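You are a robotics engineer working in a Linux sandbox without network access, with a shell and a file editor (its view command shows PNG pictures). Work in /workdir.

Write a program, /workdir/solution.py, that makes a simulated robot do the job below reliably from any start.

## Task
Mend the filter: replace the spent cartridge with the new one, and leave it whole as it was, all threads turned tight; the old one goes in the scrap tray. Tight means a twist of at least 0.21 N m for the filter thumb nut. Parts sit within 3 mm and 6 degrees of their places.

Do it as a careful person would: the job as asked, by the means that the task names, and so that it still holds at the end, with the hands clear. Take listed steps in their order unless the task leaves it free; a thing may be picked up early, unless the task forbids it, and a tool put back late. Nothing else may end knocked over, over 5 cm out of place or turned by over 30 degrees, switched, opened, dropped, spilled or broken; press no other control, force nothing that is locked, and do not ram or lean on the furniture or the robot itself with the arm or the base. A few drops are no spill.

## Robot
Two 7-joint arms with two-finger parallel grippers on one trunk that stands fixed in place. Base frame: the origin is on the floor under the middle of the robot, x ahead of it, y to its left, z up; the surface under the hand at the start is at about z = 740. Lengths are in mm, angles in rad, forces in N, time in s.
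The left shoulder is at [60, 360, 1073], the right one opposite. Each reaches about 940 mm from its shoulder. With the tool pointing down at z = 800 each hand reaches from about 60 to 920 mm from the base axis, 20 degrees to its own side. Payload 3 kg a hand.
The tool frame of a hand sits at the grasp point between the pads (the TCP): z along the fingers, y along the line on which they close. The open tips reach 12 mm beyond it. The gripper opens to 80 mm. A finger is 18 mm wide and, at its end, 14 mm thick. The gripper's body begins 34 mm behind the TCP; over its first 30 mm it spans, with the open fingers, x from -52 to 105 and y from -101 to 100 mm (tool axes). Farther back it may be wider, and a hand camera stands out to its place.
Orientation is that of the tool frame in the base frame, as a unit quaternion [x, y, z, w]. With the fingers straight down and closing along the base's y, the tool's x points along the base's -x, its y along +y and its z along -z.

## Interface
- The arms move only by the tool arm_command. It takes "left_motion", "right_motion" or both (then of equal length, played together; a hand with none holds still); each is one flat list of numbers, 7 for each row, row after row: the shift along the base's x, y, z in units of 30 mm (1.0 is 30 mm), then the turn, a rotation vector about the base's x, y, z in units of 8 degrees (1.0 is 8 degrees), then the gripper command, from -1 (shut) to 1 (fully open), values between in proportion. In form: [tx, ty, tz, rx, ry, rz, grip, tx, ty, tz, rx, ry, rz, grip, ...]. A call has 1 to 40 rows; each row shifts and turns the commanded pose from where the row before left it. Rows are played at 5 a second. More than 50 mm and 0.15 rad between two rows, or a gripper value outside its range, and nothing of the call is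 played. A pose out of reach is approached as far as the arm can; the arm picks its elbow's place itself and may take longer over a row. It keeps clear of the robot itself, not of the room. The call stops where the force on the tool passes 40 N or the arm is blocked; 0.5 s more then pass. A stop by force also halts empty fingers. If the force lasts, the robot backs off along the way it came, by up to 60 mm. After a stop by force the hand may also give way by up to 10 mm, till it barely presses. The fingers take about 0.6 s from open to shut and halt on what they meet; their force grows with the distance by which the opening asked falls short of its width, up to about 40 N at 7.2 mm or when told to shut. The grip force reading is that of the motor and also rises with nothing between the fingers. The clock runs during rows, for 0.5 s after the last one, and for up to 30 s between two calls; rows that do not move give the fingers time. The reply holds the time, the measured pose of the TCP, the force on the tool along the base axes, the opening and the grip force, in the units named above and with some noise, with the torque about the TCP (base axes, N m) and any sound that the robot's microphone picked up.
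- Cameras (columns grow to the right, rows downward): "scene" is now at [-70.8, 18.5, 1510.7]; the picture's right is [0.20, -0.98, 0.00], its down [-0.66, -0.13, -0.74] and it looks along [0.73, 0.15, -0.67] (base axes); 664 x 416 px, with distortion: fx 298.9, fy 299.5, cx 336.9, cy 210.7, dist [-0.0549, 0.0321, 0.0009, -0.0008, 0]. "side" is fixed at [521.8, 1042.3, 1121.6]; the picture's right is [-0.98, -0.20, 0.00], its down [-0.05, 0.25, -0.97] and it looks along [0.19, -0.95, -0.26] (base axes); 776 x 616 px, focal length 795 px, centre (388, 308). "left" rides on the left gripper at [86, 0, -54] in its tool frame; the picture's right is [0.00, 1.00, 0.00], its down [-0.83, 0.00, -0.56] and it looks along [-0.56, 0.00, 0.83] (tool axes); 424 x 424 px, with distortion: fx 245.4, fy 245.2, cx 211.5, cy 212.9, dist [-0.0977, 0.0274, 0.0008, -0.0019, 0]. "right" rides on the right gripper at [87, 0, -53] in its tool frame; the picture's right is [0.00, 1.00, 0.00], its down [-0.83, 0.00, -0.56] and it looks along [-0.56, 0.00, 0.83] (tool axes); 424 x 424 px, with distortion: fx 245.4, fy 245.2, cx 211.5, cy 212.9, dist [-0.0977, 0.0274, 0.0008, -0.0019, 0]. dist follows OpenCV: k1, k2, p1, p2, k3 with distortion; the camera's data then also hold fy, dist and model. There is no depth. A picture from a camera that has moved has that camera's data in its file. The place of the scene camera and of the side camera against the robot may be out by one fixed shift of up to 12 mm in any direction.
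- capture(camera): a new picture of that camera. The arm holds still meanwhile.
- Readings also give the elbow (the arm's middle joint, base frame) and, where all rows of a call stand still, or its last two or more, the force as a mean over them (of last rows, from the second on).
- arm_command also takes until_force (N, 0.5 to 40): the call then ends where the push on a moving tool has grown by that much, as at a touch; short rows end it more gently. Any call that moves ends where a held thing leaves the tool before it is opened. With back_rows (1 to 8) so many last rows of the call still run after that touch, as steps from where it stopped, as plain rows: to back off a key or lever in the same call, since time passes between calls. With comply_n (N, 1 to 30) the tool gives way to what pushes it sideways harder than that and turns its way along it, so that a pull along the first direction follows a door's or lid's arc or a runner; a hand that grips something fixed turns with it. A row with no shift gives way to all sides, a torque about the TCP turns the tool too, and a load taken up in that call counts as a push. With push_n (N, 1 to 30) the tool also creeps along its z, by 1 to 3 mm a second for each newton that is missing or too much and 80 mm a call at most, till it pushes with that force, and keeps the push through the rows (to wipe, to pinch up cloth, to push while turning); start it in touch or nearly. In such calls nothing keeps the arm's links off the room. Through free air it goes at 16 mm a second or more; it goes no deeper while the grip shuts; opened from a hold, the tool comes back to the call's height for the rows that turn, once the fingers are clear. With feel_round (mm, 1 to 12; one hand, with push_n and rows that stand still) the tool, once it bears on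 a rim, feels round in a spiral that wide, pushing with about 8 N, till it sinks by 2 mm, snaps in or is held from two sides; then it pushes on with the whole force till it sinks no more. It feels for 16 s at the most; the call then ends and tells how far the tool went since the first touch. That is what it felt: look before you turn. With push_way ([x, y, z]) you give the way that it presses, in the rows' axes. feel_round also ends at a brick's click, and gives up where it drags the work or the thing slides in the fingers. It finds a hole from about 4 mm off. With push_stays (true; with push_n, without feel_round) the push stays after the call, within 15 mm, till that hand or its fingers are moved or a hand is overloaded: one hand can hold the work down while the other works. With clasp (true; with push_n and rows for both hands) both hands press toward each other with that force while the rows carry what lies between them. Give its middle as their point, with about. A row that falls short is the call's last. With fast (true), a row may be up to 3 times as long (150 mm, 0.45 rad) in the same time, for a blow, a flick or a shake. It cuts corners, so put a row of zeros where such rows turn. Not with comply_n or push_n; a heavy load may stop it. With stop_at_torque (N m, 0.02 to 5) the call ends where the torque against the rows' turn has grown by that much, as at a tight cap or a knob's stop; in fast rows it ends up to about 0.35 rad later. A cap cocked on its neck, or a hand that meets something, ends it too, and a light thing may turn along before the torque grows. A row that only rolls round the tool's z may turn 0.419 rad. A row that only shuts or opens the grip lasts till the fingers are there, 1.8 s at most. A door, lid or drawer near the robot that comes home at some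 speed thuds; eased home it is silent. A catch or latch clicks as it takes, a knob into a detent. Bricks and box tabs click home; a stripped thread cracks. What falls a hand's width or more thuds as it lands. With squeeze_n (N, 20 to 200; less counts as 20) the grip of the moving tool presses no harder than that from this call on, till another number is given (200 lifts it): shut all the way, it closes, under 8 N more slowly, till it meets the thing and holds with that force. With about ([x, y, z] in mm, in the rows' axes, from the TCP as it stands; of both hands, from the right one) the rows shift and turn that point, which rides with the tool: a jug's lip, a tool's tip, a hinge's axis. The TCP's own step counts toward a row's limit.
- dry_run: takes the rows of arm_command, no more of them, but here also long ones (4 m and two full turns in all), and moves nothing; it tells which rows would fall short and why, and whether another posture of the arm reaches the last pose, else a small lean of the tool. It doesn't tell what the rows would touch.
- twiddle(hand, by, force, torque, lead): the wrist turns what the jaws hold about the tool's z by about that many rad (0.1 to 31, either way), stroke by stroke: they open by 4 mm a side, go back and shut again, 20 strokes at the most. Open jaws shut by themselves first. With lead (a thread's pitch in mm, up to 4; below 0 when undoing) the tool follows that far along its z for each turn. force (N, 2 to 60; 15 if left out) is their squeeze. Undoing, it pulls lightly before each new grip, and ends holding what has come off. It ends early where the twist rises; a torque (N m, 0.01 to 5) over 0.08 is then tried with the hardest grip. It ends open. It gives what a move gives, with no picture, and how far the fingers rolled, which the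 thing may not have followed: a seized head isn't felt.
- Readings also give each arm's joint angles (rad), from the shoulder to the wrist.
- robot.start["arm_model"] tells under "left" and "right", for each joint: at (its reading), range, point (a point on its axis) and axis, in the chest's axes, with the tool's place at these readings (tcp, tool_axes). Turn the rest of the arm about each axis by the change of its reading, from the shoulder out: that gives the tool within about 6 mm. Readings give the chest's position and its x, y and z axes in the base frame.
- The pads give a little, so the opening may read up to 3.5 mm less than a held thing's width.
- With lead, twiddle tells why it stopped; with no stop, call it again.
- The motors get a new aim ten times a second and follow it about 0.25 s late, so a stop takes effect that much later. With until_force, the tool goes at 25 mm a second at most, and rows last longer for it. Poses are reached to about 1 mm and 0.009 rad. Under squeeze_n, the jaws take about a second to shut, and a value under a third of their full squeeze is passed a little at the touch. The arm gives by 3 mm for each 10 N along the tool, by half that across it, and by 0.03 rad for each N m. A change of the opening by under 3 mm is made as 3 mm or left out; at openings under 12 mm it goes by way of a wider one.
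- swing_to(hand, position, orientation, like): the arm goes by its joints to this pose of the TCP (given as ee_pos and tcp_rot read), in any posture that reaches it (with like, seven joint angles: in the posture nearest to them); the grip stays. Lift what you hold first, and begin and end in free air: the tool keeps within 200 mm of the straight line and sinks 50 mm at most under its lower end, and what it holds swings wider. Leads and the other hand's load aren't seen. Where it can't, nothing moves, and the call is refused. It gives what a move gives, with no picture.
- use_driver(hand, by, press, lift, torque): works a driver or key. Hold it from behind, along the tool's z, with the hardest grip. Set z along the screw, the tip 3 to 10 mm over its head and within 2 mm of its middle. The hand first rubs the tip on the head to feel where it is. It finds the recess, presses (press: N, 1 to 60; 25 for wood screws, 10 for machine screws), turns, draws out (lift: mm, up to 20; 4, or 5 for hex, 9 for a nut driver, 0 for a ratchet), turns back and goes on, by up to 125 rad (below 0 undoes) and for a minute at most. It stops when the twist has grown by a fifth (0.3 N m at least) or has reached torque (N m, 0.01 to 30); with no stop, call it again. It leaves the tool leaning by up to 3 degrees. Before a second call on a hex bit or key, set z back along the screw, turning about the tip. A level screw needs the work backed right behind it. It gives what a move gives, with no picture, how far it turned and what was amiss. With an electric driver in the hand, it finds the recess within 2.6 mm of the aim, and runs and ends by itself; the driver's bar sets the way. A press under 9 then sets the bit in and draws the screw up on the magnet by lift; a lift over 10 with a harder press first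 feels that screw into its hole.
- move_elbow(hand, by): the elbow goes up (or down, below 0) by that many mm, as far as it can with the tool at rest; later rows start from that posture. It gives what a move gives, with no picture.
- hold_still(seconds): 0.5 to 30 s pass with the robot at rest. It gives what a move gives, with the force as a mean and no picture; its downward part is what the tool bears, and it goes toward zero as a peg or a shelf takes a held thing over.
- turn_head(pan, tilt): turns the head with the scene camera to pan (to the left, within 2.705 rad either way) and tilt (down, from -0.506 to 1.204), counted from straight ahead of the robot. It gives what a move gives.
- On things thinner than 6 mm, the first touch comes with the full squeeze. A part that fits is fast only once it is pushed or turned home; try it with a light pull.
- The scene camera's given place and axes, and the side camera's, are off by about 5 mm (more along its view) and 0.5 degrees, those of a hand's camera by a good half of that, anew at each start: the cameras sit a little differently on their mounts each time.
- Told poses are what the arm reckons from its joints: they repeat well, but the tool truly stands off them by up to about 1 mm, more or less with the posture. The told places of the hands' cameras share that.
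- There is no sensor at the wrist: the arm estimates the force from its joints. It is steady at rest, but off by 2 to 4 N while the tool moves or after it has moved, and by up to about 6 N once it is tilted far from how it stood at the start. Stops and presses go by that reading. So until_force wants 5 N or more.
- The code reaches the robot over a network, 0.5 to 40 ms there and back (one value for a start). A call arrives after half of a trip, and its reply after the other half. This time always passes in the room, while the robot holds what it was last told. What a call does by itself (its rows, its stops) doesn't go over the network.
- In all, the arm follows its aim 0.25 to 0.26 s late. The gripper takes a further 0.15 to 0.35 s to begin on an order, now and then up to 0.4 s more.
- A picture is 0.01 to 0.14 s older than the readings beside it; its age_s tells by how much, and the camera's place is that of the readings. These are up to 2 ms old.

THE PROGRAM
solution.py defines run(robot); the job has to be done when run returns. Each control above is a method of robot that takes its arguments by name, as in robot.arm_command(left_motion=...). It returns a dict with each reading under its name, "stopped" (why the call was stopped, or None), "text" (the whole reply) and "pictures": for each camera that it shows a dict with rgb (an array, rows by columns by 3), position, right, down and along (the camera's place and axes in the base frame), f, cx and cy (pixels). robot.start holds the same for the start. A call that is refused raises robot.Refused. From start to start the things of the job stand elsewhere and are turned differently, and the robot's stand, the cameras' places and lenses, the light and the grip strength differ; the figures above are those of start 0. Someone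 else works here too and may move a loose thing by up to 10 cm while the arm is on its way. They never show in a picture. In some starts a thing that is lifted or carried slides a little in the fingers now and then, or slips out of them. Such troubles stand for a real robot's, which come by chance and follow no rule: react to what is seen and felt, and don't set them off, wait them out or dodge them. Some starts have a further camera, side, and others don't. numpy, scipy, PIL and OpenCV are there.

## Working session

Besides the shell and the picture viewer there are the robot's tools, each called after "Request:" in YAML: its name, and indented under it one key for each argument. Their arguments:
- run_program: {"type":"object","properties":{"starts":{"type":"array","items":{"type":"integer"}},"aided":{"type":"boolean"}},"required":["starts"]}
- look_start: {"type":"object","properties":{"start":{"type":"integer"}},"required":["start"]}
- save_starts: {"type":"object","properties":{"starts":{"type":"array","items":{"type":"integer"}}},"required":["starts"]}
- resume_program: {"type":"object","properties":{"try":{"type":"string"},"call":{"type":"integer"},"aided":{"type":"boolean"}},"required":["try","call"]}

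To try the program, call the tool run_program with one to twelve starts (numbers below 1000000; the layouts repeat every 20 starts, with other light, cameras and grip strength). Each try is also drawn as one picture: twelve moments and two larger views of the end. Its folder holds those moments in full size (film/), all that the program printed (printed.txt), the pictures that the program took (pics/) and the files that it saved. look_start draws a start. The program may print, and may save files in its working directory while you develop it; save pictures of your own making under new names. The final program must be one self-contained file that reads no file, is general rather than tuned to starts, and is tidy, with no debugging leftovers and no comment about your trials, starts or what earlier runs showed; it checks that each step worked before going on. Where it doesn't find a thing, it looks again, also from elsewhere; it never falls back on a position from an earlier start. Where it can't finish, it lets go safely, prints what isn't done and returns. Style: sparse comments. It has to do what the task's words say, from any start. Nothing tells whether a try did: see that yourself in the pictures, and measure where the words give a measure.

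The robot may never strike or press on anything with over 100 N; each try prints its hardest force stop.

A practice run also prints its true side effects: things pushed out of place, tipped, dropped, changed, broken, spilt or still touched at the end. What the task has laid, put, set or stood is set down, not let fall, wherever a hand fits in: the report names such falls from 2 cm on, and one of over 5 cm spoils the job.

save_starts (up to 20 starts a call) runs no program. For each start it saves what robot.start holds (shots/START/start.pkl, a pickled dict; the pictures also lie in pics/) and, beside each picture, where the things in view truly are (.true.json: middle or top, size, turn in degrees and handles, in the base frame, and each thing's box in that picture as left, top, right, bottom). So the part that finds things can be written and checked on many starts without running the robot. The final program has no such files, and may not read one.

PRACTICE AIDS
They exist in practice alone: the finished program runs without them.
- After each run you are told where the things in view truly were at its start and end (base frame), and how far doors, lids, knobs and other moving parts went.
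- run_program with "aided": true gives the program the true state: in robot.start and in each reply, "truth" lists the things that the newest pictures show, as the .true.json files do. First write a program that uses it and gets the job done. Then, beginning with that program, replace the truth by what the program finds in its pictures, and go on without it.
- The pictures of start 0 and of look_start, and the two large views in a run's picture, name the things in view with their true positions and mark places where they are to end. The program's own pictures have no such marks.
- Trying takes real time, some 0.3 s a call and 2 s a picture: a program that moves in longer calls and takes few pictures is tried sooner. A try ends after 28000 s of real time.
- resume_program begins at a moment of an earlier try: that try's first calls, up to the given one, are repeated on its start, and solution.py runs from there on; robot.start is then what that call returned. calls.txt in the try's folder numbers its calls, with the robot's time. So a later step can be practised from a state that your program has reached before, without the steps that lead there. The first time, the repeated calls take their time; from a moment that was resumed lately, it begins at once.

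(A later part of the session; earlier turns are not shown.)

```bash
cd /workdir && cat src/core.py
```

```text
"""Changes the cartridge of a water filter.

The thumb nut, the bowl and the pressure plate come off and are set aside, the spent cartridge goes
into the scrap tray, and the filter is built up again around the new one. Things are found by fitting
their outlines to the pictures. A pose is six numbers: a point and a direction. Units: mm and degrees.
"""
import copy
from collections import namedtuple
from contextlib import suppress
from itertools import product

import cv2
import numpy as np
from scipy.spatial.transform import Rotation as Rot

UP = np.array([0.0, 0.0, 1.0])
TABLE, BOARD, TRAY_FLOOR, BASE, BLOCK, ROD_TOP = 740, 749, 753, 757, 791, 906


def unit(v):
    return v / np.maximum(np.linalg.norm(v, axis=-1, keepdims=True), 1e-9)


def heading(degrees):
    a = np.radians(degrees)
    return np.stack([np.cos(a), np.sin(a), 0 * a], -1)


def azimuth(v):
    return np.degrees(np.arctan2(v[1], v[0]))


def apart(a, b):
    return np.hypot(a[..., 0] - b[..., 0], a[..., 1] - b[..., 1])


def lean_of(pose):
    return np.degrees(np.arccos(np.clip(unit(pose[3:])[2], -1, 1)))


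def rings(pose, profile):
    """Points on circles (radius, height) round the axis of a pose."""
    across = unit(np.cross(pose[3:], [0.3, 0.9, 0.1]))
    ring = heading(np.arange(0, 360, 30.0))[:, :2] @ [across, np.cross(pose[3:], across)]
    return np.concatenate([pose[:3] + z * pose[3:] + r * ring for r, z in profile])


# ---------------------------------------------------------------- pictures and outlines

def colour(light=0.0, blue=0.0, red=0.0):
    """Weights of the log colour channels; steps in such a mix don't depend on exposure or cast."""
    return tuple(light / 3 + blue * np.array([-0.6, -0.4, 1.0]) + red * np.array([1.0, -1.0, 0.0]))


GREY = colour(light=1)
Edges = namedtuple('Edges', 'pixel normal length outer')


class View:
    """A picture with its camera; a hand's own fingers and palm are masked out.

    In a signed view an outline has to differ from its surroundings the way that its colour says.
    """

    def __init__(self, pic, mount=(0,) * 6, opening=None, signed=True):
        self.told = np.array(pic['position'], float), np.array([pic['right'], pic['down'], pic['along']], float)
        self.focal = np.array([pic['f'], pic.get('fy', pic['f'])])
        self.centre = np.array([pic['cx'], pic['cy']])
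        self.dist = np.array(pic.get('dist', [0.0] * 5), float)
        self.log = np.log(np.asarray(pic['rgb'], np.float32) + 10)
        self.free = np.zeros(self.log.shape[:2], bool)
        self.free[2:-2, 2:-2] = True
        if opening is not None:
            rows, cols = np.indices(self.free.shape)
            self.free &= (rows < 380) & ((rows < 271) | (abs(cols - self.centre[0]) < 1.03 * opening - 7))
        self.taken = np.zeros_like(self.free)
        self.signed = signed
        self.cache = {}
        self.remount(mount)

    def less(self, things):
        """The same view, in which the outlines of these things count for nothing else."""
        mask = np.zeros(self.free.shape, np.uint8)
        for thing in things:
            pixel, normal, length, outer = (x[0] for x in thing.shape[0].edges(self, thing.pose[None]))
            along = normal[:, ::-1] * [-1, 1] * (np.minimum(length, 40)[:, None] / 2 + 1)
            strokes = np.stack([pixel - along, pixel + along], 1)[outer]
            cv2.polylines(mask, np.rint(strokes).astype(np.int32), False, 1, 6)
        view = copy.copy(self)
        view.taken = mask > 0
        return view

    def share(self, thing):
        """How much of a thing's outline lies in the picture."""
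        e = thing.shape[0].edges(self, thing.pose[None])
        return np.sum(e.length * self.free[self.index(e.pixel)]) / (np.sum(e.length) + 1e-6)

    def remount(self, mount):
        eye, axes = self.told
        self.eye = eye + np.asarray(mount[:3]) @ axes
        self.axes = Rot.from_rotvec(mount[3:]).as_matrix() @ axes

    def local(self, points):
        return (points - self.eye) @ self.axes.T

    def pixel(self, local):
        depth = np.maximum(local[..., 2], 5)
        x, y = np.clip(local[..., 0] / depth, -2, 2), np.clip(local[..., 1] / depth, -2, 2)
        k1, k2, p1, p2 = self.dist[:4]
        r2 = x * x + y * y
        k = 1 + r2 * (k1 + k2 * r2)
        return np.stack([x * k + 2 * p1 * x * y + p2 * (r2 + 2 * x * x),
                         y * k + 2 * p2 * x * y + p1 * (r2 + 2 * y * y)], -1) * self.focal + self.centre

    def rays(self, pixels):
        flat = cv2.undistortPoints(((pixels - self.centre) / self.focal).reshape(-1, 1, 2), np.eye(3), self.dist)
        return np.c_[flat[:, 0], np.ones(len(flat))] @ self.axes

    def index(self, pixels):
        h, w = self.free.shape
        at = np.rint(pixels).astype(int)
        return np.clip(at[..., 1], 0, h - 1), np.clip(at[..., 0], 0, w - 1)

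    def where(self, points):
        return self.index(self.pixel(self.local(points)))

    def shade(self, mix, blur):
        if (mix, blur) not in self.cache:
            self.cache[mix, blur] = cv2.GaussianBlur(self.log @ np.float32(mix), (0, 0), blur)
        return self.cache[mix, blur]

    def blue(self, points):
        return np.median(self.shade(colour(blue=1), 1.2)[self.where(points)])

    def brown(self, blur):
        """Where most pixels are not much redder, bluer or lighter than the table."""
        limits = (colour(red=1), 0.42), (colour(blue=1), 0.2), (GREY, 0.2)
        shades = [(self.shade(mix, 1.2), limit) for mix, limit in limits]
        inside = np.all([shade < np.median(shade[:270]) + limit for shade, limit in shades], 0)
        return cv2.GaussianBlur(np.float32(inside), (0, 0), blur) > 0.7

    def slope(self, mix, blur):
        """Gradient of a colour mix, scaled so that a step peaks at its own height."""
        if (mix, blur, 'slope') not in self.cache:
            down, right = np.gradient(self.shade(mix, blur))
            self.cache[mix, blur, 'slope'] = np.dstack([right, down]) * np.float32(2.5 * np.hypot(blur, 1))
        return self.cache[mix, blur, 'slope']

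    def edges(self, point, tangent, outward, shown, outer):
        """Projects short pieces of edge that are given in the camera's axes."""
        plane = np.cross(tangent, point)
        plane *= np.where(np.sum(plane * outward, -1, keepdims=True) < 0, -1, 1)
        size = np.hypot(plane[..., 0], plane[..., 1]) + 1e-9
        length = self.focal[0] * size / np.maximum(point[..., 2], 5) ** 2
        return Edges(self.pixel(point), plane[..., :2] / size[..., None], length * shown * np.where(outer, 1, 0.35),
                     outer)


class Turned:
    """Rims and flanks of a turned part at (centre, axis); its profile runs from bore to bore, foot first.

    Seen from under the foot, the foot's rim looks wider by `lip`.
    """

    def __init__(self, profile, mixes, contrast, opaque=True, blur=1.2, lip=0):
        self.profile, self.mixes, self.contrast, self.opaque, self.blur = profile, mixes, contrast, opaque, blur
        self.screens = profile[1:-1] if opaque else []
        runs = np.diff(profile, axis=0)
        normals = np.degrees(np.arctan2(-runs[:, 0], runs[:, 1]))
        normals = np.r_[normals[0], normals, normals[-1]]
        rows = []
        for k, (r, z) in enumerate(profile):
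            if normals[k + 1] >= normals[k]:
                n = int(np.clip(2 * r, 12, 36))
                rows += [(r, z, (i + 0.5) * 360 / n, *normals[k:k + 2], 0, 2 * np.pi * r / n) for i in range(n)]
            if abs(normals[k + 1]) < 1:
                n = int(np.clip(runs[k, 1] / 5, 2, 14))
                step = runs[k, 1] / n
                rows += [(r, z + (i + 0.5) * step, 0, 0, 0, side, step) for i in range(n) for side in (-1, 1)]
        self.r, self.z, angle, a, b, self.side, self.step = np.array(rows, float).T
        self.lip = lip * (self.z == profile[0][1])
        self.round, self.a, self.b = (heading(x).T[:2] for x in (angle, a, b))

    def edges(self, view, poses):
        centre, axis = view.local(poses[:, :3]), unit(poses[:, 3:]) @ view.axes.T
        height = -np.sum(centre * axis, 1, keepdims=True)
        toward = -centre - height * axis
        away = np.linalg.norm(toward, axis=1, keepdims=True) + 1e-6
        frame = np.stack([toward / away, np.cross(axis, toward / away), axis], 1)
        flank, r = self.side != 0, self.r + self.lip * (height < self.z)
        c = np.where(flank, np.minimum(r / away, 1), self.round[0])
        s = np.where(flank, self.side * np.sqrt(1 - c * c), self.round[1])
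        a, b = (n[0] * (away * c - r) + n[1] * (height - self.z) > 0 for n in (self.a, self.b))
        outer = np.where(flank, away > r, a != b)
        shown = (outer | (a & b & ~flank & self.opaque)) & (r * view.focal[0] > 3.2 * np.hypot(away, height))
        for radius, z in self.screens:
            t = (z - self.z) / (height - self.z + 1e-6)
            crosses = np.hypot(r * c * (1 - t) + t * away, r * s * (1 - t)) < radius - 0.2
            shown &= ~(crosses & (t > 1e-3))
            outer &= ~(crosses & (t < -1e-3))

        def vector(out, around, along):
            return np.stack([out * c - around * s, out * s + around * c, along + 0 * c], -1) @ frame
        return view.edges(centre[:, None] + vector(r, 0, self.z), vector(0, self.step * ~flank, self.step * flank),
                          vector(self.a[0] + self.b[0], 0, self.a[1] + self.b[1]), shown, outer)


class Slab:
    """Outline of a level box at (centre of its foot, direction of its length)."""

    def __init__(self, length, width, low, high, corner, mixes, contrast):
        self.mixes, self.contrast, self.blur = mixes, contrast, 1.2
        rows = []
        for turn, depth, span in ((0, length, width), (90, width, length), (180, length, width), (270, width, length)):
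            out, along = heading(turn), heading(turn + 90)
            n = int(np.clip(span / 9, 8, 20))
            step = (span - 2 * corner) / n
            for k in np.arange(n) - (n - 1) / 2:
                rows += [(out * depth / 2 + along * k * step + z * UP, along * step, out, face)
                         for z, face in ((low, -UP), (high, UP))]
        self.elements = np.array(rows).transpose(1, 0, 2)

    def edges(self, view, poses):
        x = unit(poses[:, 3:] * [1, 1, 0])
        frame = np.stack([x, np.cross(UP, x), UP + 0 * x], 1) @ view.axes.T
        point, tangent, a, b = (e @ frame for e in self.elements)
        point = point + view.local(poses[:, :3])[:, None]
        outer = (np.sum(a * point, -1) < 0) != (np.sum(b * point, -1) < 0)
        return view.edges(point, tangent, a + b, outer, outer)


def support(piece, view, poses, blur=0):
    """A piece's edges at each pose, the length of each that is in the picture, and how well it is seen there."""
    e = piece.edges(view, poses)
    at = view.index(e.pixel)
    slopes = [view.slope(mix, max(blur, piece.blur))[at] for mix in (GREY, *piece.mixes)]
    across = np.array([-np.einsum('...k,...k', g, e.normal) for g in slopes])
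    power = np.array([np.einsum('...k,...k', g, g) for g in slopes])
    floor = np.array([0.1] + [piece.contrast] * len(piece.mixes))[:, None, None] ** 2
    aligned = (2 * across ** 2 - power) / (power + floor)
    rim = np.max((across * abs(across) / (power + floor))[1:] if view.signed else aligned, 0)
    return e, e.length * view.free[at], np.where(view.taken[at], 0, np.where(e.outer, rim, aligned[0]))


def agreement(shape, view, poses, blur=0):
    """How well the picture bears out the shape at each pose: about 0 for clutter, 1 at best."""
    poses = np.atleast_2d(poses)
    if len(poses) > 600:
        return np.concatenate([agreement(shape, view, p, blur) for p in np.array_split(poses, len(poses) // 300)])
    total = seen = whole = 0
    for piece in shape:
        e, shown, match = support(piece, view, poses, blur)
        total += np.sum(shown * match, 1)
        seen += np.sum(shown, 1)
        whole += np.sum(e.length, 1)
    return total / np.maximum(seen, 0.75 * whole + 1e-6)


def merit(thing, view, pose):
    """The agreement at one pose. A brown thing has to show all round, since any strip of table has two sides."""
    score = agreement(thing.shape, view, pose)[0]
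    if not thing.brown:
        return score
    e, shown, match = support(thing.shape[0], view, pose[None])
    weights = shown[0, :, None] * (e.normal[0] @ heading(np.arange(0, 180, 7.5))[:, :2].T) ** 2
    return min(score, np.min(match[0] @ weights / (weights.sum(0) + 1e-6)) + 0.15)


def open_foot(view, pose):
    """Evidence that the lying bowl is open at this pose's foot: one wall tints the view there, two do beside it."""
    axis, end = pose[3:], pose[:3] - 48.5 * pose[3:]
    sight = unit(end - view.eye)
    facing = axis @ sight
    near = unit(facing * axis - sight) * np.sign(facing)
    arc = end + 26 * heading(np.arange(-55, 56, 5))[:, :2] @ [near, np.cross(axis, near)]
    at = view.where(arc + np.arange(-10, 11)[:, None, None] * unit(axis - facing * sight))
    tint = view.shade(colour(blue=1), 1.2)[at]
    step = max(np.median(tint[k + 2:k + 6].mean(0) - tint[k - 5:k - 1].mean(0)) for k in range(5, 16))
    return np.clip(5 * abs(facing) - 1.2, 0, 1) * (view.free[at].mean() > 0.7) * (step - 0.085)


def nearest_edges(view, piece, e, reach):
    """For each piece of edge, the distance along its normal to the picture's edge, and a weight."""
    pixel, normal, length, outer = (x[0] for x in e)
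    steps = np.arange(-reach, reach + 0.1, 0.5)
    at = (pixel[:, None] + steps[:, None] * normal[:, None]).astype(np.float32)
    blur = max(piece.blur, 2 * (reach > 5))
    grey, *own = (-np.sum(cv2.remap(view.slope(mix, blur), at, None, cv2.INTER_LINEAR) * normal[:, None], -1)
                  for mix in (GREY, *piece.mixes))
    rim = np.max(own, 0) / piece.contrast
    if not view.signed:
        rim = np.maximum(np.max(np.abs(own), 0) / piece.contrast, abs(grey) / 0.2)
    strength = np.where(outer[:, None], rim, abs(grey) / 0.1)
    left, mid, right = strength[:, :-2], strength[:, 1:-1], strength[:, 2:]
    peaks = np.where((mid > left) & (mid >= right), mid * np.exp(-(steps[1:-1] / reach) ** 2), 0)
    best = np.arange(len(at)), peaks.argmax(1)
    left, mid, right = left[best], mid[best], right[best]
    offset = steps[1:-1][best[1]] + 0.25 * np.clip((right - left) / np.maximum(2 * mid - left - right, 1e-6), -1, 1)
    weight = np.minimum(length / 4, 1) * view.free[view.index(pixel)] * (peaks[best] > 0)
    return offset, weight * mid * mid / (mid * mid + 1)


def settle(model, start, spread, reaches=(6, 4, 3, 2.5)):
    """Robust least squares of the edges that model(x) lists onto the pictures' edges.

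    `spread` says how far each of x may stray from `start`.
    """
    start, spread = np.array(start, float), np.array(spread, float)
    x, loose = start.copy(), np.flatnonzero(spread)
    for reach in reaches:
        now = model(x)
        offset, weight = (np.concatenate(c) for c in zip(*(nearest_edges(*item, reach) for item in now)))
        slopes = np.zeros((len(offset), len(loose)))
        for column, k in enumerate(loose):
            nudged = model(x + np.eye(len(x))[k] * spread[k] / 1000)
            slopes[:, column] = 1000 * np.concatenate([np.sum((b.pixel - a.pixel) * a.normal, -1)[0]
                                                       for (_, _, a), (_, _, b) in zip(now, nudged)])
        step = np.zeros(len(loose))
        for scale in (reach / 1.5, reach / 2, reach / 3, reach / 3):
            w = weight / (1 + ((offset - slopes @ step) / scale) ** 2) ** 2
            step = np.linalg.solve(slopes.T @ (w[:, None] * slopes) + np.eye(len(loose)),
                                   slopes.T @ (w * offset) - (x - start)[loose] / spread[loose])
        x[loose] += step * spread[loose]
    return x


def outline(shape, views, pose):
    return [(view, piece, piece.edges(view, pose[None])) for view in views for piece in shape]


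Match = namedtuple('Match', 'score pose')
POSSIBLE, LIKELY, SURE = 0.35, 0.47, 0.6


def refine(thing, views, pose, spread, reaches=(6, 4, 3, 2.5)):
    """Fits a thing to the pictures. It keeps its lean unless the last number of the spread frees that."""
    def posed(x):
        return np.r_[x[:3], unit(x[3:] if spread[5] else np.r_[unit(x[3:5]) * np.hypot(*pose[3:5]), pose[5]])]
    fitted = posed(settle(lambda x: outline(thing.shape, views, posed(x)), pose, spread, reaches))
    return Match(np.mean([merit(thing, view, fitted) for view in views]), fitted)


def best(matches):
    return max(matches, key=lambda m: m.score, default=Match(0.0, None))


# ---------------------------------------------------------------- the things of the job

class Fixture:
    """A box-like thing that stands level at a known height."""

    brown = False

    def __init__(self, name, shape, level, size, period, step):
        self.name, self.shape, self.levels, self.size = name, shape, [level], size
        self.stances = [(0, heading(np.arange(0, period, step)))]
        self.pose = None

    def spread(self, pose):
        return [10, 10, 0, 0.1, 0.1, 0]


class Part:
    """A turned part. `grips` is the TCP's height over its centre with the tool upright and at 45 degrees."""

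    levels = [TABLE, BOARD, TRAY_FLOOR, BASE, BLOCK]
    brown = False

    def __init__(self, name, shape, radius, height, seat, width, grips, tilt, leans):
        self.name, self.shape, self.size, self.radius, self.height = name, shape, radius, radius, height
        self.width, self.grips, self.tilt = width, grips, tilt
        self.profile = np.array(shape[0].profile, float)
        self.profile[:, 0] *= radius / self.profile[:, 0].max()
        self.seat = seat + height / 2
        self.tall, self.two_ended = height > 2 * radius, 180 not in leans
        self.stances = []
        for lean in leans:
            ways = heading(np.arange(0, 180 if self.two_ended else 360, 15.0) if 0 < lean < 180 else np.zeros(1))
            self.stances.append((self.rest(lean), ways * np.sin(np.radians(lean)) + UP * np.cos(np.radians(lean))))
        self.pose = None

    def obstacle(self):
        lean = lean_of(self.pose)
        top = self.pose[2] + self.rest(180 - lean)
        if not 10 < lean < 170:
            return column(self.pose, top, self.radius)
        length = self.height * np.sin(np.radians(lean)) + 2 * self.radius * abs(self.pose[5])
        return column(self.pose, top, 0, length, 2 * self.radius, unit(self.pose[3:5]))

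    def handicap(self, pose):
        """What a flat part's score loses when its boss is up, since the boss's rims show only faintly."""
        taper = self.profile[1, 0] - self.profile[-2, 0]
        return 0 if self.tall else 0.012 * max(taper * pose[5], 0)

    def points(self, pose):
        return rings(pose, [*self.profile, self.profile[1] * [0.6, 1]])

    def rest(self, lean):
        """Height of the centre over the lowest point."""
        return np.max(self.profile @ [np.sin(np.radians(lean)), -np.cos(np.radians(lean))])

    def spread(self, pose):
        turn = 0.3 * (abs(pose[5]) < 0.99)
        return [10, 10, 0, turn, turn, 0]


def make_things():
    blue = colour(blue=1)
    tube = [(5.5, -37.5), (20.8, -37.5), (20.8, 37.5), (5.5, 37.5)]
    board = Fixture('board', [Slab(600, 250, 0, 9, 0, [colour(light=0.7, blue=1)], 0.15)], TABLE, 55, 180, 4)
    head = Fixture('filter head', [Slab(150, 130, 8, 8.5, 0, [blue], 0.12),
                                   Slab(79, 79, 12.5, 41, 6, [colour(light=-1)], 0.25)], BOARD, 65, 180, 7.5)
    tray = Fixture('scrap tray', [Slab(120, 120, 0, 30, 10, [colour(red=1)], 0.25)], BOARD, 60, 90, 10)
    knob = Turned([(4, -8), (8, -8), (8, -5.5), (14.1, -2), (14.1, 7.6), (4, 7.6)],
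                  [colour(light=-0.7, blue=0.6)], 0.25)
    glass = Turned([(5, -48.5), (27.2, -48.5), (27.2, 44), (24.5, 48.5), (5, 48.5)], [blue], 0.06, False, 2, 1.8)
    hole = Turned([(0, 47.9), (5, 47.9), (5, 48.1), (0, 48.1)], [colour(blue=-1)], 0.05, False)
    disc = Turned([(4.5, -8), (22.1, -8), (22.1, -3), (12, -3), (12, 8), (4.5, 8)], [colour(blue=-1)], 0.25)
    brown = Turned(tube, [colour(light=-0.3, red=2), colour(red=-0.5), colour(light=0.7), colour(light=-0.7)], 0.12)
    white = Turned(tube, [blue, colour(light=0.3)], 0.12)
    nut = Part('thumb nut', [knob], radius=14.3, height=16, seat=888, width=28.5,
               grips=(6.5, 9.5), tilt=0, leans=(0, 45, 90, 180))
    bowl = Part('bowl', [glass, hole, hole], radius=29, height=97, seat=BLOCK, width=58,
                grips=(36.5, 29.5), tilt=0, leans=(0, 90, 180))
    plate = Part('pressure plate', [disc], radius=22, height=16, seat=866, width=24,
                 grips=(12, 15), tilt=0, leans=(0, 90, 135, 180))
    spent, new = (Part(name, [shape], radius=21, height=75, seat=BLOCK, width=42,
                       grips=(23.5, 23.5), tilt=45, leans=(0, 90))
                  for name, shape in (('spent cartridge', brown), ('new cartridge', white)))
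    spent.brown = True
    return board, head, tray, nut, bowl, plate, spent, new


def column(at, top, radius=0.0, length=0.0, width=0.0, way=(1.0, 0.0)):
    """An obstacle: a rounded rectangle that reaches up to `top`."""
    return [at[0], at[1], way[0], way[1], length / 2, width / 2, radius, top]


def gaps(points, columns):
    x, y, c, s, length, width, radius, _ = np.asarray(columns, float).T
    dx, dy = points[:, :1] - x, points[:, 1:2] - y
    return np.hypot(np.maximum(abs(dx * c + dy * s) - length, 0), np.maximum(abs(dy * c - dx * s) - width, 0)) - radius


class Bench:
    """What is known of where everything is."""

    def __init__(self):
        self.board, self.head, self.tray, *self.parts = make_things()
        self.nut, self.bowl, self.plate, self.spent, self.new = self.parts
        self.stack = [self.spent, self.plate, self.bowl, self.nut]

    def loose(self):
        return [part for part in self.parts if part.pose is not None and part not in self.stack]

    def under(self, part):
        """What lies under this part in the mended filter."""
        order = [self.new, self.plate, self.bowl, self.nut]
        return order[:order.index(part)] if part in order else []

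    def seated(self, part):
        return np.r_[self.head.pose[:2], part.seat, UP]

    def put_head(self, pose):
        for part in self.stack:
            if part.pose is None:
                part.pose = np.r_[pose[:2], part.seat, UP]
            else:
                part.pose[:2] += pose[:2] - self.head.pose[:2]
        self.head.pose = pose

    def place(self, back, left, z=TABLE):
        """A point given from the board's middle: away from the robot, and to its left."""
        along = self.board.pose[3:] * np.sign(self.board.pose[4])
        return np.r_[self.board.pose[:2], z] + back * np.cross(along, UP) + left * along

    def surfaces(self):
        """Table, board, filter head, tray floor, and the leaflet's stand behind the board."""
        if self.board.pose is None:
            return [column((600, 0), TABLE, length=800, width=1200)]
        way, head = self.board.pose[3:], self.head.pose
        found = [column(self.place(0, -55), TABLE, 0, 1170, 800, way), column(self.board.pose, BOARD, 0, 600, 250, way),
                 column(head, BASE, 0, 150, 130, head[3:]), column(head, BLOCK, 0, 80, 80, head[3:]),
                 column(self.place(270, 245), BLOCK + 1, 0, 630, 240, way)]
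        if self.tray.pose is not None:
            found.append(column(self.tray.pose, TRAY_FLOOR, 0, 116, 116, self.tray.pose[3:]))
        return found

    def obstacles(self, without=()):
        """What the hands must keep clear of: also a wall on the right, clutter on the left and the leaning leaflet."""
        found = self.surfaces() + [column((0, 0), TABLE, 3000)]
        if self.board.pose is not None:
            way, head = self.board.pose[3:], self.head.pose
            found += [column(head, 783, 0, 152, 16, head[3:]), column(head, 797, 37), column(head, ROD_TOP, 4),
                      column(self.place(100, 900), 1010, 0, 520, 800, way),
                      column(self.place(0, -760), 2000, 0, 200, 2000, way)]
            found += [column(self.place(270 + (z - TABLE) * 0.53, 245), z + 28, 0, 630, 240, way)
                      for z in range(BLOCK, 1000, 28)]
        if self.tray.pose is not None:
            for out in heading(azimuth(self.tray.pose[3:]) + np.arange(0, 360, 90)):
                found.append(column(self.tray.pose[:3] + 58.5 * out, BOARD + 30, 0, 3, 120, out))
        return np.array(found + [p.obstacle() for p in self.parts if p.pose is not None and p not in without])

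    def floor(self, points):
        columns = np.array(self.surfaces())
        return np.max(np.where(gaps(np.atleast_2d(points), columns) <= 0, columns[:, -1], 0), 1)

    def rise(self, points, beside, above, without=()):
        """How far these points have to go up to be clear of everything; below 0 if they have room to spare."""
        columns = self.obstacles(without)
        return np.max(np.where(gaps(points, columns) < beside, columns[:, -1] + above - points[:, 2:], -1000))

    def propped(self, part, pose):
        """Whether a part could stay in this odd pose: something has to hold it up, and it can't sink in."""
        points, columns = part.points(pose), self.obstacles([part])
        lowest = self.floor(points).min()
        near = columns[np.any(gaps(points, columns) < 4, 0), -1]
        return near.max() > lowest > 0 and points[:, 2].min() > lowest - 3

    def has_room(self, thing, pose, share=0.4):
        """Whether that share of a part's thickness would be clear of the filter and the tray's walls there."""
        if thing not in self.parts or self.board.pose is None:
            return True
        thick = min(thing.radius, thing.height / 2)
        core = pose[:3] + np.outer([-1, 0, 1], pose[3:]) * (thing.height / 2 - thick)
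        columns = self.obstacles([thing, *self.loose()])
        beside, above = np.maximum(gaps(core, columns), 0), np.maximum(core[:, 2:] - columns[:, -1], 0)
        return np.hypot(beside, above).min() > share * thick

    def in_tray(self, part):
        inside = column(self.tray.pose, 0, 0, 90, 90, self.tray.pose[3:])
        low = part.pose[2] - part.rest(lean_of(part.pose)) < TRAY_FLOOR + 6
        return low and gaps(part.pose[None], [inside])[0, 0] <= 0

    def unexplained(self, view, thing):
        known = [t for t in (self.head, self.tray, *self.loose()) if t.pose is not None and t is not thing]
        return view.less(known) if thing in self.parts else view

    def search(self, thing, view, near=None, radius=150):
        """The best matches of a thing at rest in a picture, two for each way in which it can lie."""
        view = self.unexplained(view, thing)
        middle = np.r_[near[:2], TABLE + 25] if near is not None else view.eye + view.axes[2] * (
            view.eye[2] - TABLE) / max(-view.axes[2, 2], 0.5)
        size = thing.size * view.focal[0] / np.linalg.norm(view.eye - middle)
        blur = min((1.2, 2, 3, 4.5, 6), key=lambda b: abs(b - 0.2 * size))
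        piece = thing.shape[0]
        stands_out = np.max([view.shade(mix, round(size / 2.5, 1)) - view.shade(mix, round(min(2.5 * size, 70)))
                             for mix in piece.mixes], 0)
        stride = int(np.ceil(1.2 * blur))
        likely = (stands_out > 0.25 * piece.contrast) | (thing is self.board)
        if thing.brown:
            likely &= view.brown(size / 2.5)
        pixels = stride * np.argwhere((view.free & likely)[::stride, ::stride])
        if not len(pixels):
            return []
        rays = view.rays(pixels[np.argsort(-stands_out[tuple(pixels.T)])][:, ::-1].astype(float))
        rays = rays[rays[:, 2] < -0.2]
        levels, rays = np.tile(thing.levels, len(rays)), np.repeat(rays, len(thing.levels), 0)
        matches = []
        for height, ways in thing.stances:
            points = view.eye + rays * ((levels + height - view.eye[2]) / rays[:, 2])[:, None]
            floor = self.floor(points)
            valid = floor == levels if thing in self.parts else (floor > 0) & (floor <= BLOCK)
            if near is not None:
                valid &= apart(points, near) < radius
            points = points[valid][:60000 // len(ways)]
            if not len(points):
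                continue
            poses = np.c_[np.repeat(points, len(ways), 0), np.tile(ways, (len(points), 1))]
            scores = agreement(thing.shape, view, poses, blur)
            for _ in range(2):
                pose = poses[scores.argmax()]
                matches.append(refine(thing, [view], pose, thing.spread(pose), (2 * blur + 2, blur + 3, 4, 3, 2.5)))
                scores[apart(poses, pose) < 0.7 * thing.size] = -1
        return sorted((m for m in matches if self.has_room(thing, m.pose)), key=lambda m: -m.score)

    def track(self, thing, view, tolerance):
        """Checks a thing against a picture and follows it if it has moved. False if it isn't seen there."""
        match = refine(thing, [self.unexplained(view, thing)], thing.pose, thing.spread(thing.pose))
        if match.score < SURE:
            moved = best(self.search(thing, view, thing.pose))
            if moved.score > max(LIKELY, match.score + 0.12):
                match = moved
        if match.score < LIKELY:
            return False
        if apart(match.pose, thing.pose) > tolerance or abs(match.pose[3:] @ thing.pose[3:]) < 0.99:
            if thing is self.head:
                self.put_head(match.pose)
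            else:
                thing.pose = match.pose
        return True

    def refresh(self, view):
        for thing in (self.head, self.tray, *self.loose()):
            if view.share(thing) > 0.7:
                self.track(thing, view, 4)
```

```bash
cd /workdir && cat src/arm.py
```

```text
# ---------------------------------------------------------------- the arms

class Setback(Exception):
    """A step went wrong in a way that another attempt may mend."""


class OutOfReach(Setback):
    """The arm can't go where it was sent."""


class Blocked(Setback):
    """The arm met something on its way."""


class Slip(Setback):
    def __init__(self, part):
        super().__init__(f'the {part.name} slipped out')
        self.part = part


class Stuck(Exception):
    """The job can't be finished."""


def orientation(yaw, tilt, bank=0):
    """The tool points down, turned by yaw; a tilt swings its tips ahead and its camera down, a bank to the left."""
    return Rot.from_euler('XZY', [bank, yaw, -tilt], degrees=True) * Rot.from_quat([0, 1, 0, 0])


def turned(turn, pose, shift=0):
    return np.r_[turn.apply(pose[:3]) + shift, turn.apply(pose[3:])]


def hand_points(opening):
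    """Points on the fingers, the gripper's body, its camera and its stem, in the tool frame."""
    body = [(x, y, -34 - 0.25 * abs(x)) for x in np.linspace(-52, 52, 11) for y in np.linspace(-101, 101, 21)]
    sides = [(x, y, z) for x in (-52, 52) for y in np.linspace(-101, 101, 17) for z in range(-106, -57, 12)]
    camera = [(x, y, z) for x, z in ((66, -38), (80, -34), (93, -34), (105, -34), (108, -52), (112, -70), (95, -88))
              for y in range(-22, 23, 11)]
    fingers = [(x, side * (opening / 2 + y), z) for side in (-1, 1) for x in (-9, 0, 9)
               for y, z in ((0, 12), (7, 12), (14, 12), (0, -5), (15, -8), (23, -19), (32, -30))]
    stem = [(*58 * way[:2], z) for way in heading(np.arange(0, 360, 10)) for z in range(-280, -120, 12)]
    return np.array(body + sides + camera + fingers + stem)


# The underside of the wrist's housing, which reaches far out to the side.
HOUSING = np.array([(x, y, -100 * (1 - (np.hypot(x, y) / 135) ** 3) ** (1 / 3))
                    for x in range(-132, 133, 12) for y in range(-132, 133, 12) if np.hypot(x, y) < 135])


class Arm:
    """One arm. Rows are relative, so it keeps the pose that was last asked for."""

    CAMERA = np.array([86.0, 0.0, -54.0])

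    def __init__(self, robot, side):
        self.robot, self.side = robot, side
        self.sign = 1 if side == 'left' else -1
        self.shoulder = np.array([60.0, 360.0 * self.sign, 1073.0])
        self.home = np.array([330.0, 340.0 * self.sign, 1150.0])
        self.opening = 80.0
        self.mount = None
        self.part = self.hold = None
        self.slid = self.gripped = 0.0
        self.aim, self.balked, self.unfit = None, [], set()
        self.adopt(robot.start)

    def reading(self, name):
        return np.array(self.reply[f'{self.side}_{name}'], float)

    def adopt(self, reply):
        self.reply = reply
        self.at, self.turn = self.reading('ee_pos'), Rot.from_quat(self.reading('tcp_rot'))
        _, across, along = self.turn.as_matrix().T
        wound = self.bearing(self.at) + self.sign * np.degrees(self.reading('joint angles')[6])
        yaw = wound + (azimuth(across) - 90 - wound + 180) % 360 - 180
        self.angles = np.array([yaw, np.degrees(np.arctan2(along @ heading(yaw), -along[2]))])

    def bearing(self, point):
        return azimuth(point[:2] - self.shoulder[:2])

    def arc(self, goal, n):
        """Points from here to the goal that keep their distance from the shoulder."""
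        ends = [(apart(point, self.shoulder), self.bearing(point), point[2]) for point in (self.at, goal)]
        radii, bearings, heights = np.linspace(*ends, n).T
        return self.shoulder * [1, 1, 0] + radii[:, None] * heading(bearings) + heights[:, None] * UP

    def windings(self, point, *yaws):
        """The ways to write these yaws that the last joint can turn to."""
        bearing = self.bearing(point)
        return [y for yaw in yaws for y in (yaw - 360, yaw, yaw + 360) if -198 < self.sign * (y - bearing) < 110]

    def awkward(self, point, yaw, tilt):
        """A small cost for turning the tool from its easiest yaw."""
        return abs(yaw - self.bearing(point) * abs(tilt) / 70) / 6

    def wrist(self, at, angles):
        """Where the last joint but one is at this pose of the tool."""
        along = orientation(*angles).apply(UP)
        flange = at[:3] - 207 * along
        return flange + 88 * unit(np.cross(np.cross(along, self.shoulder - flange), along))

    def elbow(self, wrist):
        """Where the raised elbow is when the wrist is there."""
        reach, upper, fore = wrist - self.shoulder, 327, 393
        span = np.linalg.norm(reach)
        bend = np.arccos(np.clip((span ** 2 + upper ** 2 - fore ** 2) / (2 * span * upper), -1, 1))
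        slope = np.arcsin(reach[2] / span) + bend
        return self.shoulder + upper * (np.cos(slope) * heading(azimuth(reach)) + np.sin(slope) * UP)

    def spans(self, at, angles, spare=0):
        """Whether the pose is in reach, spares the waiting hand and the wall at the elbow, and has not failed."""
        flange, wrist = at[:3] - 207 * orientation(*angles).apply(UP), self.wrist(at, angles)
        return (260 < np.linalg.norm(wrist - self.shoulder) < 710 - spare
                and apart(flange, self.home * [1, -1, 1]) > 170 and np.any(self.elbow(wrist)[:2] > (60, -410))
                and not any(apart(at, a) < 25 and np.all(abs(angles - b) < (40, 6)) for a, b in self.balked))

    def cramped(self, at, tilt):
        """Whether the wrist can't bend up enough for this tilt so near the shoulder. Only the left elbow may help."""
        wrist = self.wrist(at, (self.bearing(at), tilt))
        forearm = wrist - self.elbow(wrist)
        slant = np.degrees(np.arctan2(forearm @ heading(self.bearing(at)), -forearm[2]))
        return tilt - slant > (23 if self.side == 'left' else 18)

    def suits(self, at, tilt):
        return self.spans(at, (self.bearing(at), tilt), 5) and not self.cramped(at, tilt)

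    def points(self, at, angles, opening=None, loaded=True):
        points = hand_points(self.opening if opening is None else opening)
        if loaded and self.part:
            points = np.r_[points, self.part.points(self.hold)]
        return np.r_[orientation(*angles).apply(points) + at, HOUSING + self.wrist(at, angles)]

    def rows(self, path, step, degrees=8):
        rows, at, turn = [], self.at, self.turn
        for point, angles in path:
            shift, spin = point - at, (orientation(*angles) * turn.inv()).as_rotvec(degrees=True)
            n = int(np.ceil(max(np.linalg.norm(shift) / step, np.linalg.norm(spin) / degrees, 1)))
            rows += [[*shift / 30 / n, *spin / 8 / n]] * n
            at, turn = point, orientation(*angles)
        return rows

    def motion(self, rows):
        return {f'{self.side}_motion': [float(x) for row in rows for x in (*row, self.opening / 40 - 1)]}

    def reaches(self, path):
        """Whether the arm can go through these poses one after the other."""
        self.aim = path[-1]
        if not all(self.spans(*pose) for pose in path):
            return False
        steps = []
        for (a, turn_a), (b, turn_b) in zip([(self.at, self.angles), *path], path):
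            n = int(np.max(np.abs(np.subtract(turn_b, turn_a))) // 35) + 1
            steps += zip(np.linspace(a, b, n + 1)[1:], np.linspace(turn_a, turn_b, n + 1)[1:])
        try:
            return 'every row is in reach' in self.robot.dry_run(**self.motion(self.rows(steps, 2000, 90)))['text']
        except self.robot.Refused:
            return False

    def heed(self, reply):
        """Takes in the reply to a move; returns why the move was stopped, if it was."""
        self.reply, stopped = reply, reply['stopped']
        slipped = self.part and (self.reading('gripper_width') < 8 or 'left the tool' in (stopped or ''))
        if stopped or slipped:
            self.adopt(reply)
        if slipped:
            lost, self.part = self.part, None
            raise Slip(lost)
        return stopped

    def send(self, rows, **options):
        """Plays rows; True if a touch or a feel ended them."""
        for first in range(0, len(rows), 40):
            stopped = self.heed(self.robot.arm_command(**self.motion(rows[first:first + 40]), **options))
            if stopped and ('feel_round' in options or 'as was asked' in stopped):
                return True
            if stopped:
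                raise Blocked(stopped)
        return False

    def follow(self, path, step=30, **options):
        """Goes through (point, angles) poses; True if a touch ended it."""
        goal, angles = path[-1]
        far = np.linalg.norm(goal - self.at) > 3
        if self.send(self.rows(path, step), **options):
            return True
        self.adopt(self.reply)
        slack = (self.turn * orientation(*angles).inv()).as_rotvec()
        if np.linalg.norm(self.at - goal) > 4 or np.linalg.norm(slack) > 0.05:
            raise OutOfReach(f'the {self.side} arm fell short')
        self.at = goal + 0.5 * far * (self.at - goal)
        self.turn = Rot.from_rotvec(0.5 * far * slack) * orientation(*angles)
        self.angles = np.array(angles, float)
        return False

    def unbank(self, clear, upright):
        """Draws a level hand back and points it down again, even if its load slips meanwhile."""
        try:
            self.follow([clear, upright] if abs(self.turn.apply(UP)[2]) < 0.5 else [upright], 25)
        except Slip:
            self.follow([upright], 25)
        self.angles = self.angles[:2]

    def cruise(self, path, wary):
        """Follows a long path with the elbow up; the right one has a wall beside it and is watched all the way."""
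        done = 0
        while done < len(path):
            elbow, bearing = self.reading('elbow'), self.bearing(self.at)
            aside = (elbow - self.shoulder) @ heading(bearing - 90)
            winged = self.side == 'right' and (aside > 20 and elbow[1] < -395 or aside > 70 and bearing > 20)
            if winged or abs(aside) > 70 and not (done or self.part):
                with suppress(self.robot.Refused):
                    self.heed(self.robot.move_elbow(hand=self.side, by=200))
                    self.adopt(self.reply)
            if wary and winged and (abs(self.reading('joint angles')[0]) > 1.3 or self.reading('elbow')[1] < -400):
                raise OutOfReach('the elbow is swinging out')
            stage = len(path) if self.side == 'left' else 4 if elbow[1] > -340 else 2
            self.follow(path[done:done + stage], 11 if self.part else 33)
            done += stage

    def twisted(self):
        """Whether the upper arm or the forearm has rolled far from its usual posture."""
        return np.max(np.abs(self.reading('joint angles')[[2, 4]])) > 1.5

    def swing(self, at, angles):
        """Goes through free air by its joints, to end in its usual posture."""
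        out = self.sign * np.radians(self.bearing(at))
        like = [-out, 0, 0, 2.4, 0, 1, self.sign * np.radians(angles[0]) - out]
        try:
            stopped = self.heed(self.robot.swing_to(hand=self.side, position=at.tolist(), like=like,
                                                    orientation=orientation(*angles).as_quat().tolist()))
        except self.robot.Refused as refusal:
            raise OutOfReach(str(refusal))
        self.adopt(self.reply)
        if stopped:
            raise Setback(stopped)

    def lift(self, by, step=15):
        self.follow([(self.at + by * UP, self.angles)], step)

    def lower(self, goal, step):
        """Goes down to the goal or to a touch, which it tries twice; returns how far it stayed above the goal."""
        touched = np.inf
        while self.follow([(goal, self.angles)], step, until_force=7):
            above = self.at[2] - goal[2]
            if above < 1 or touched - above < 1.5:
                return above
            touched = above
            self.lift(2.5)
            step = min(step, 1.5)
        return 0.0

    def jaws(self, opening, squeeze=40):
        if opening:
            self.part = self.hold = None
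        self.opening = opening
        self.send([[0] * 6], squeeze_n=squeeze)
        return self.reading('gripper_width')

    def grasp(self, part, pose):
        """Notes that the shut fingers hold this part."""
        self.part, self.slid, self.gripped = part, 0.0, self.reading('gripper_width')
        self.hold = turned(self.turn.inv(), pose - np.r_[self.at, 0, 0, 0]) * [1, 0, 1, 1, 0, 1]
        self.hold[3:] = unit(self.hold[3:])

    def twiddle(self, **options):
        self.adopt(self.robot.twiddle(hand=self.side, **options))
        self.opening = float(self.reading('gripper_width'))
        return self.reply['stopped']

    def look(self, close=False):
        """A picture; what is close lies in the hand's shade, where its colour can't be trusted."""
        pic = self.robot.capture(camera=self.side)['pictures'][self.side]
        return View(pic, np.zeros(6) if self.mount is None else self.mount, self.reading('gripper_width'), not close)
```

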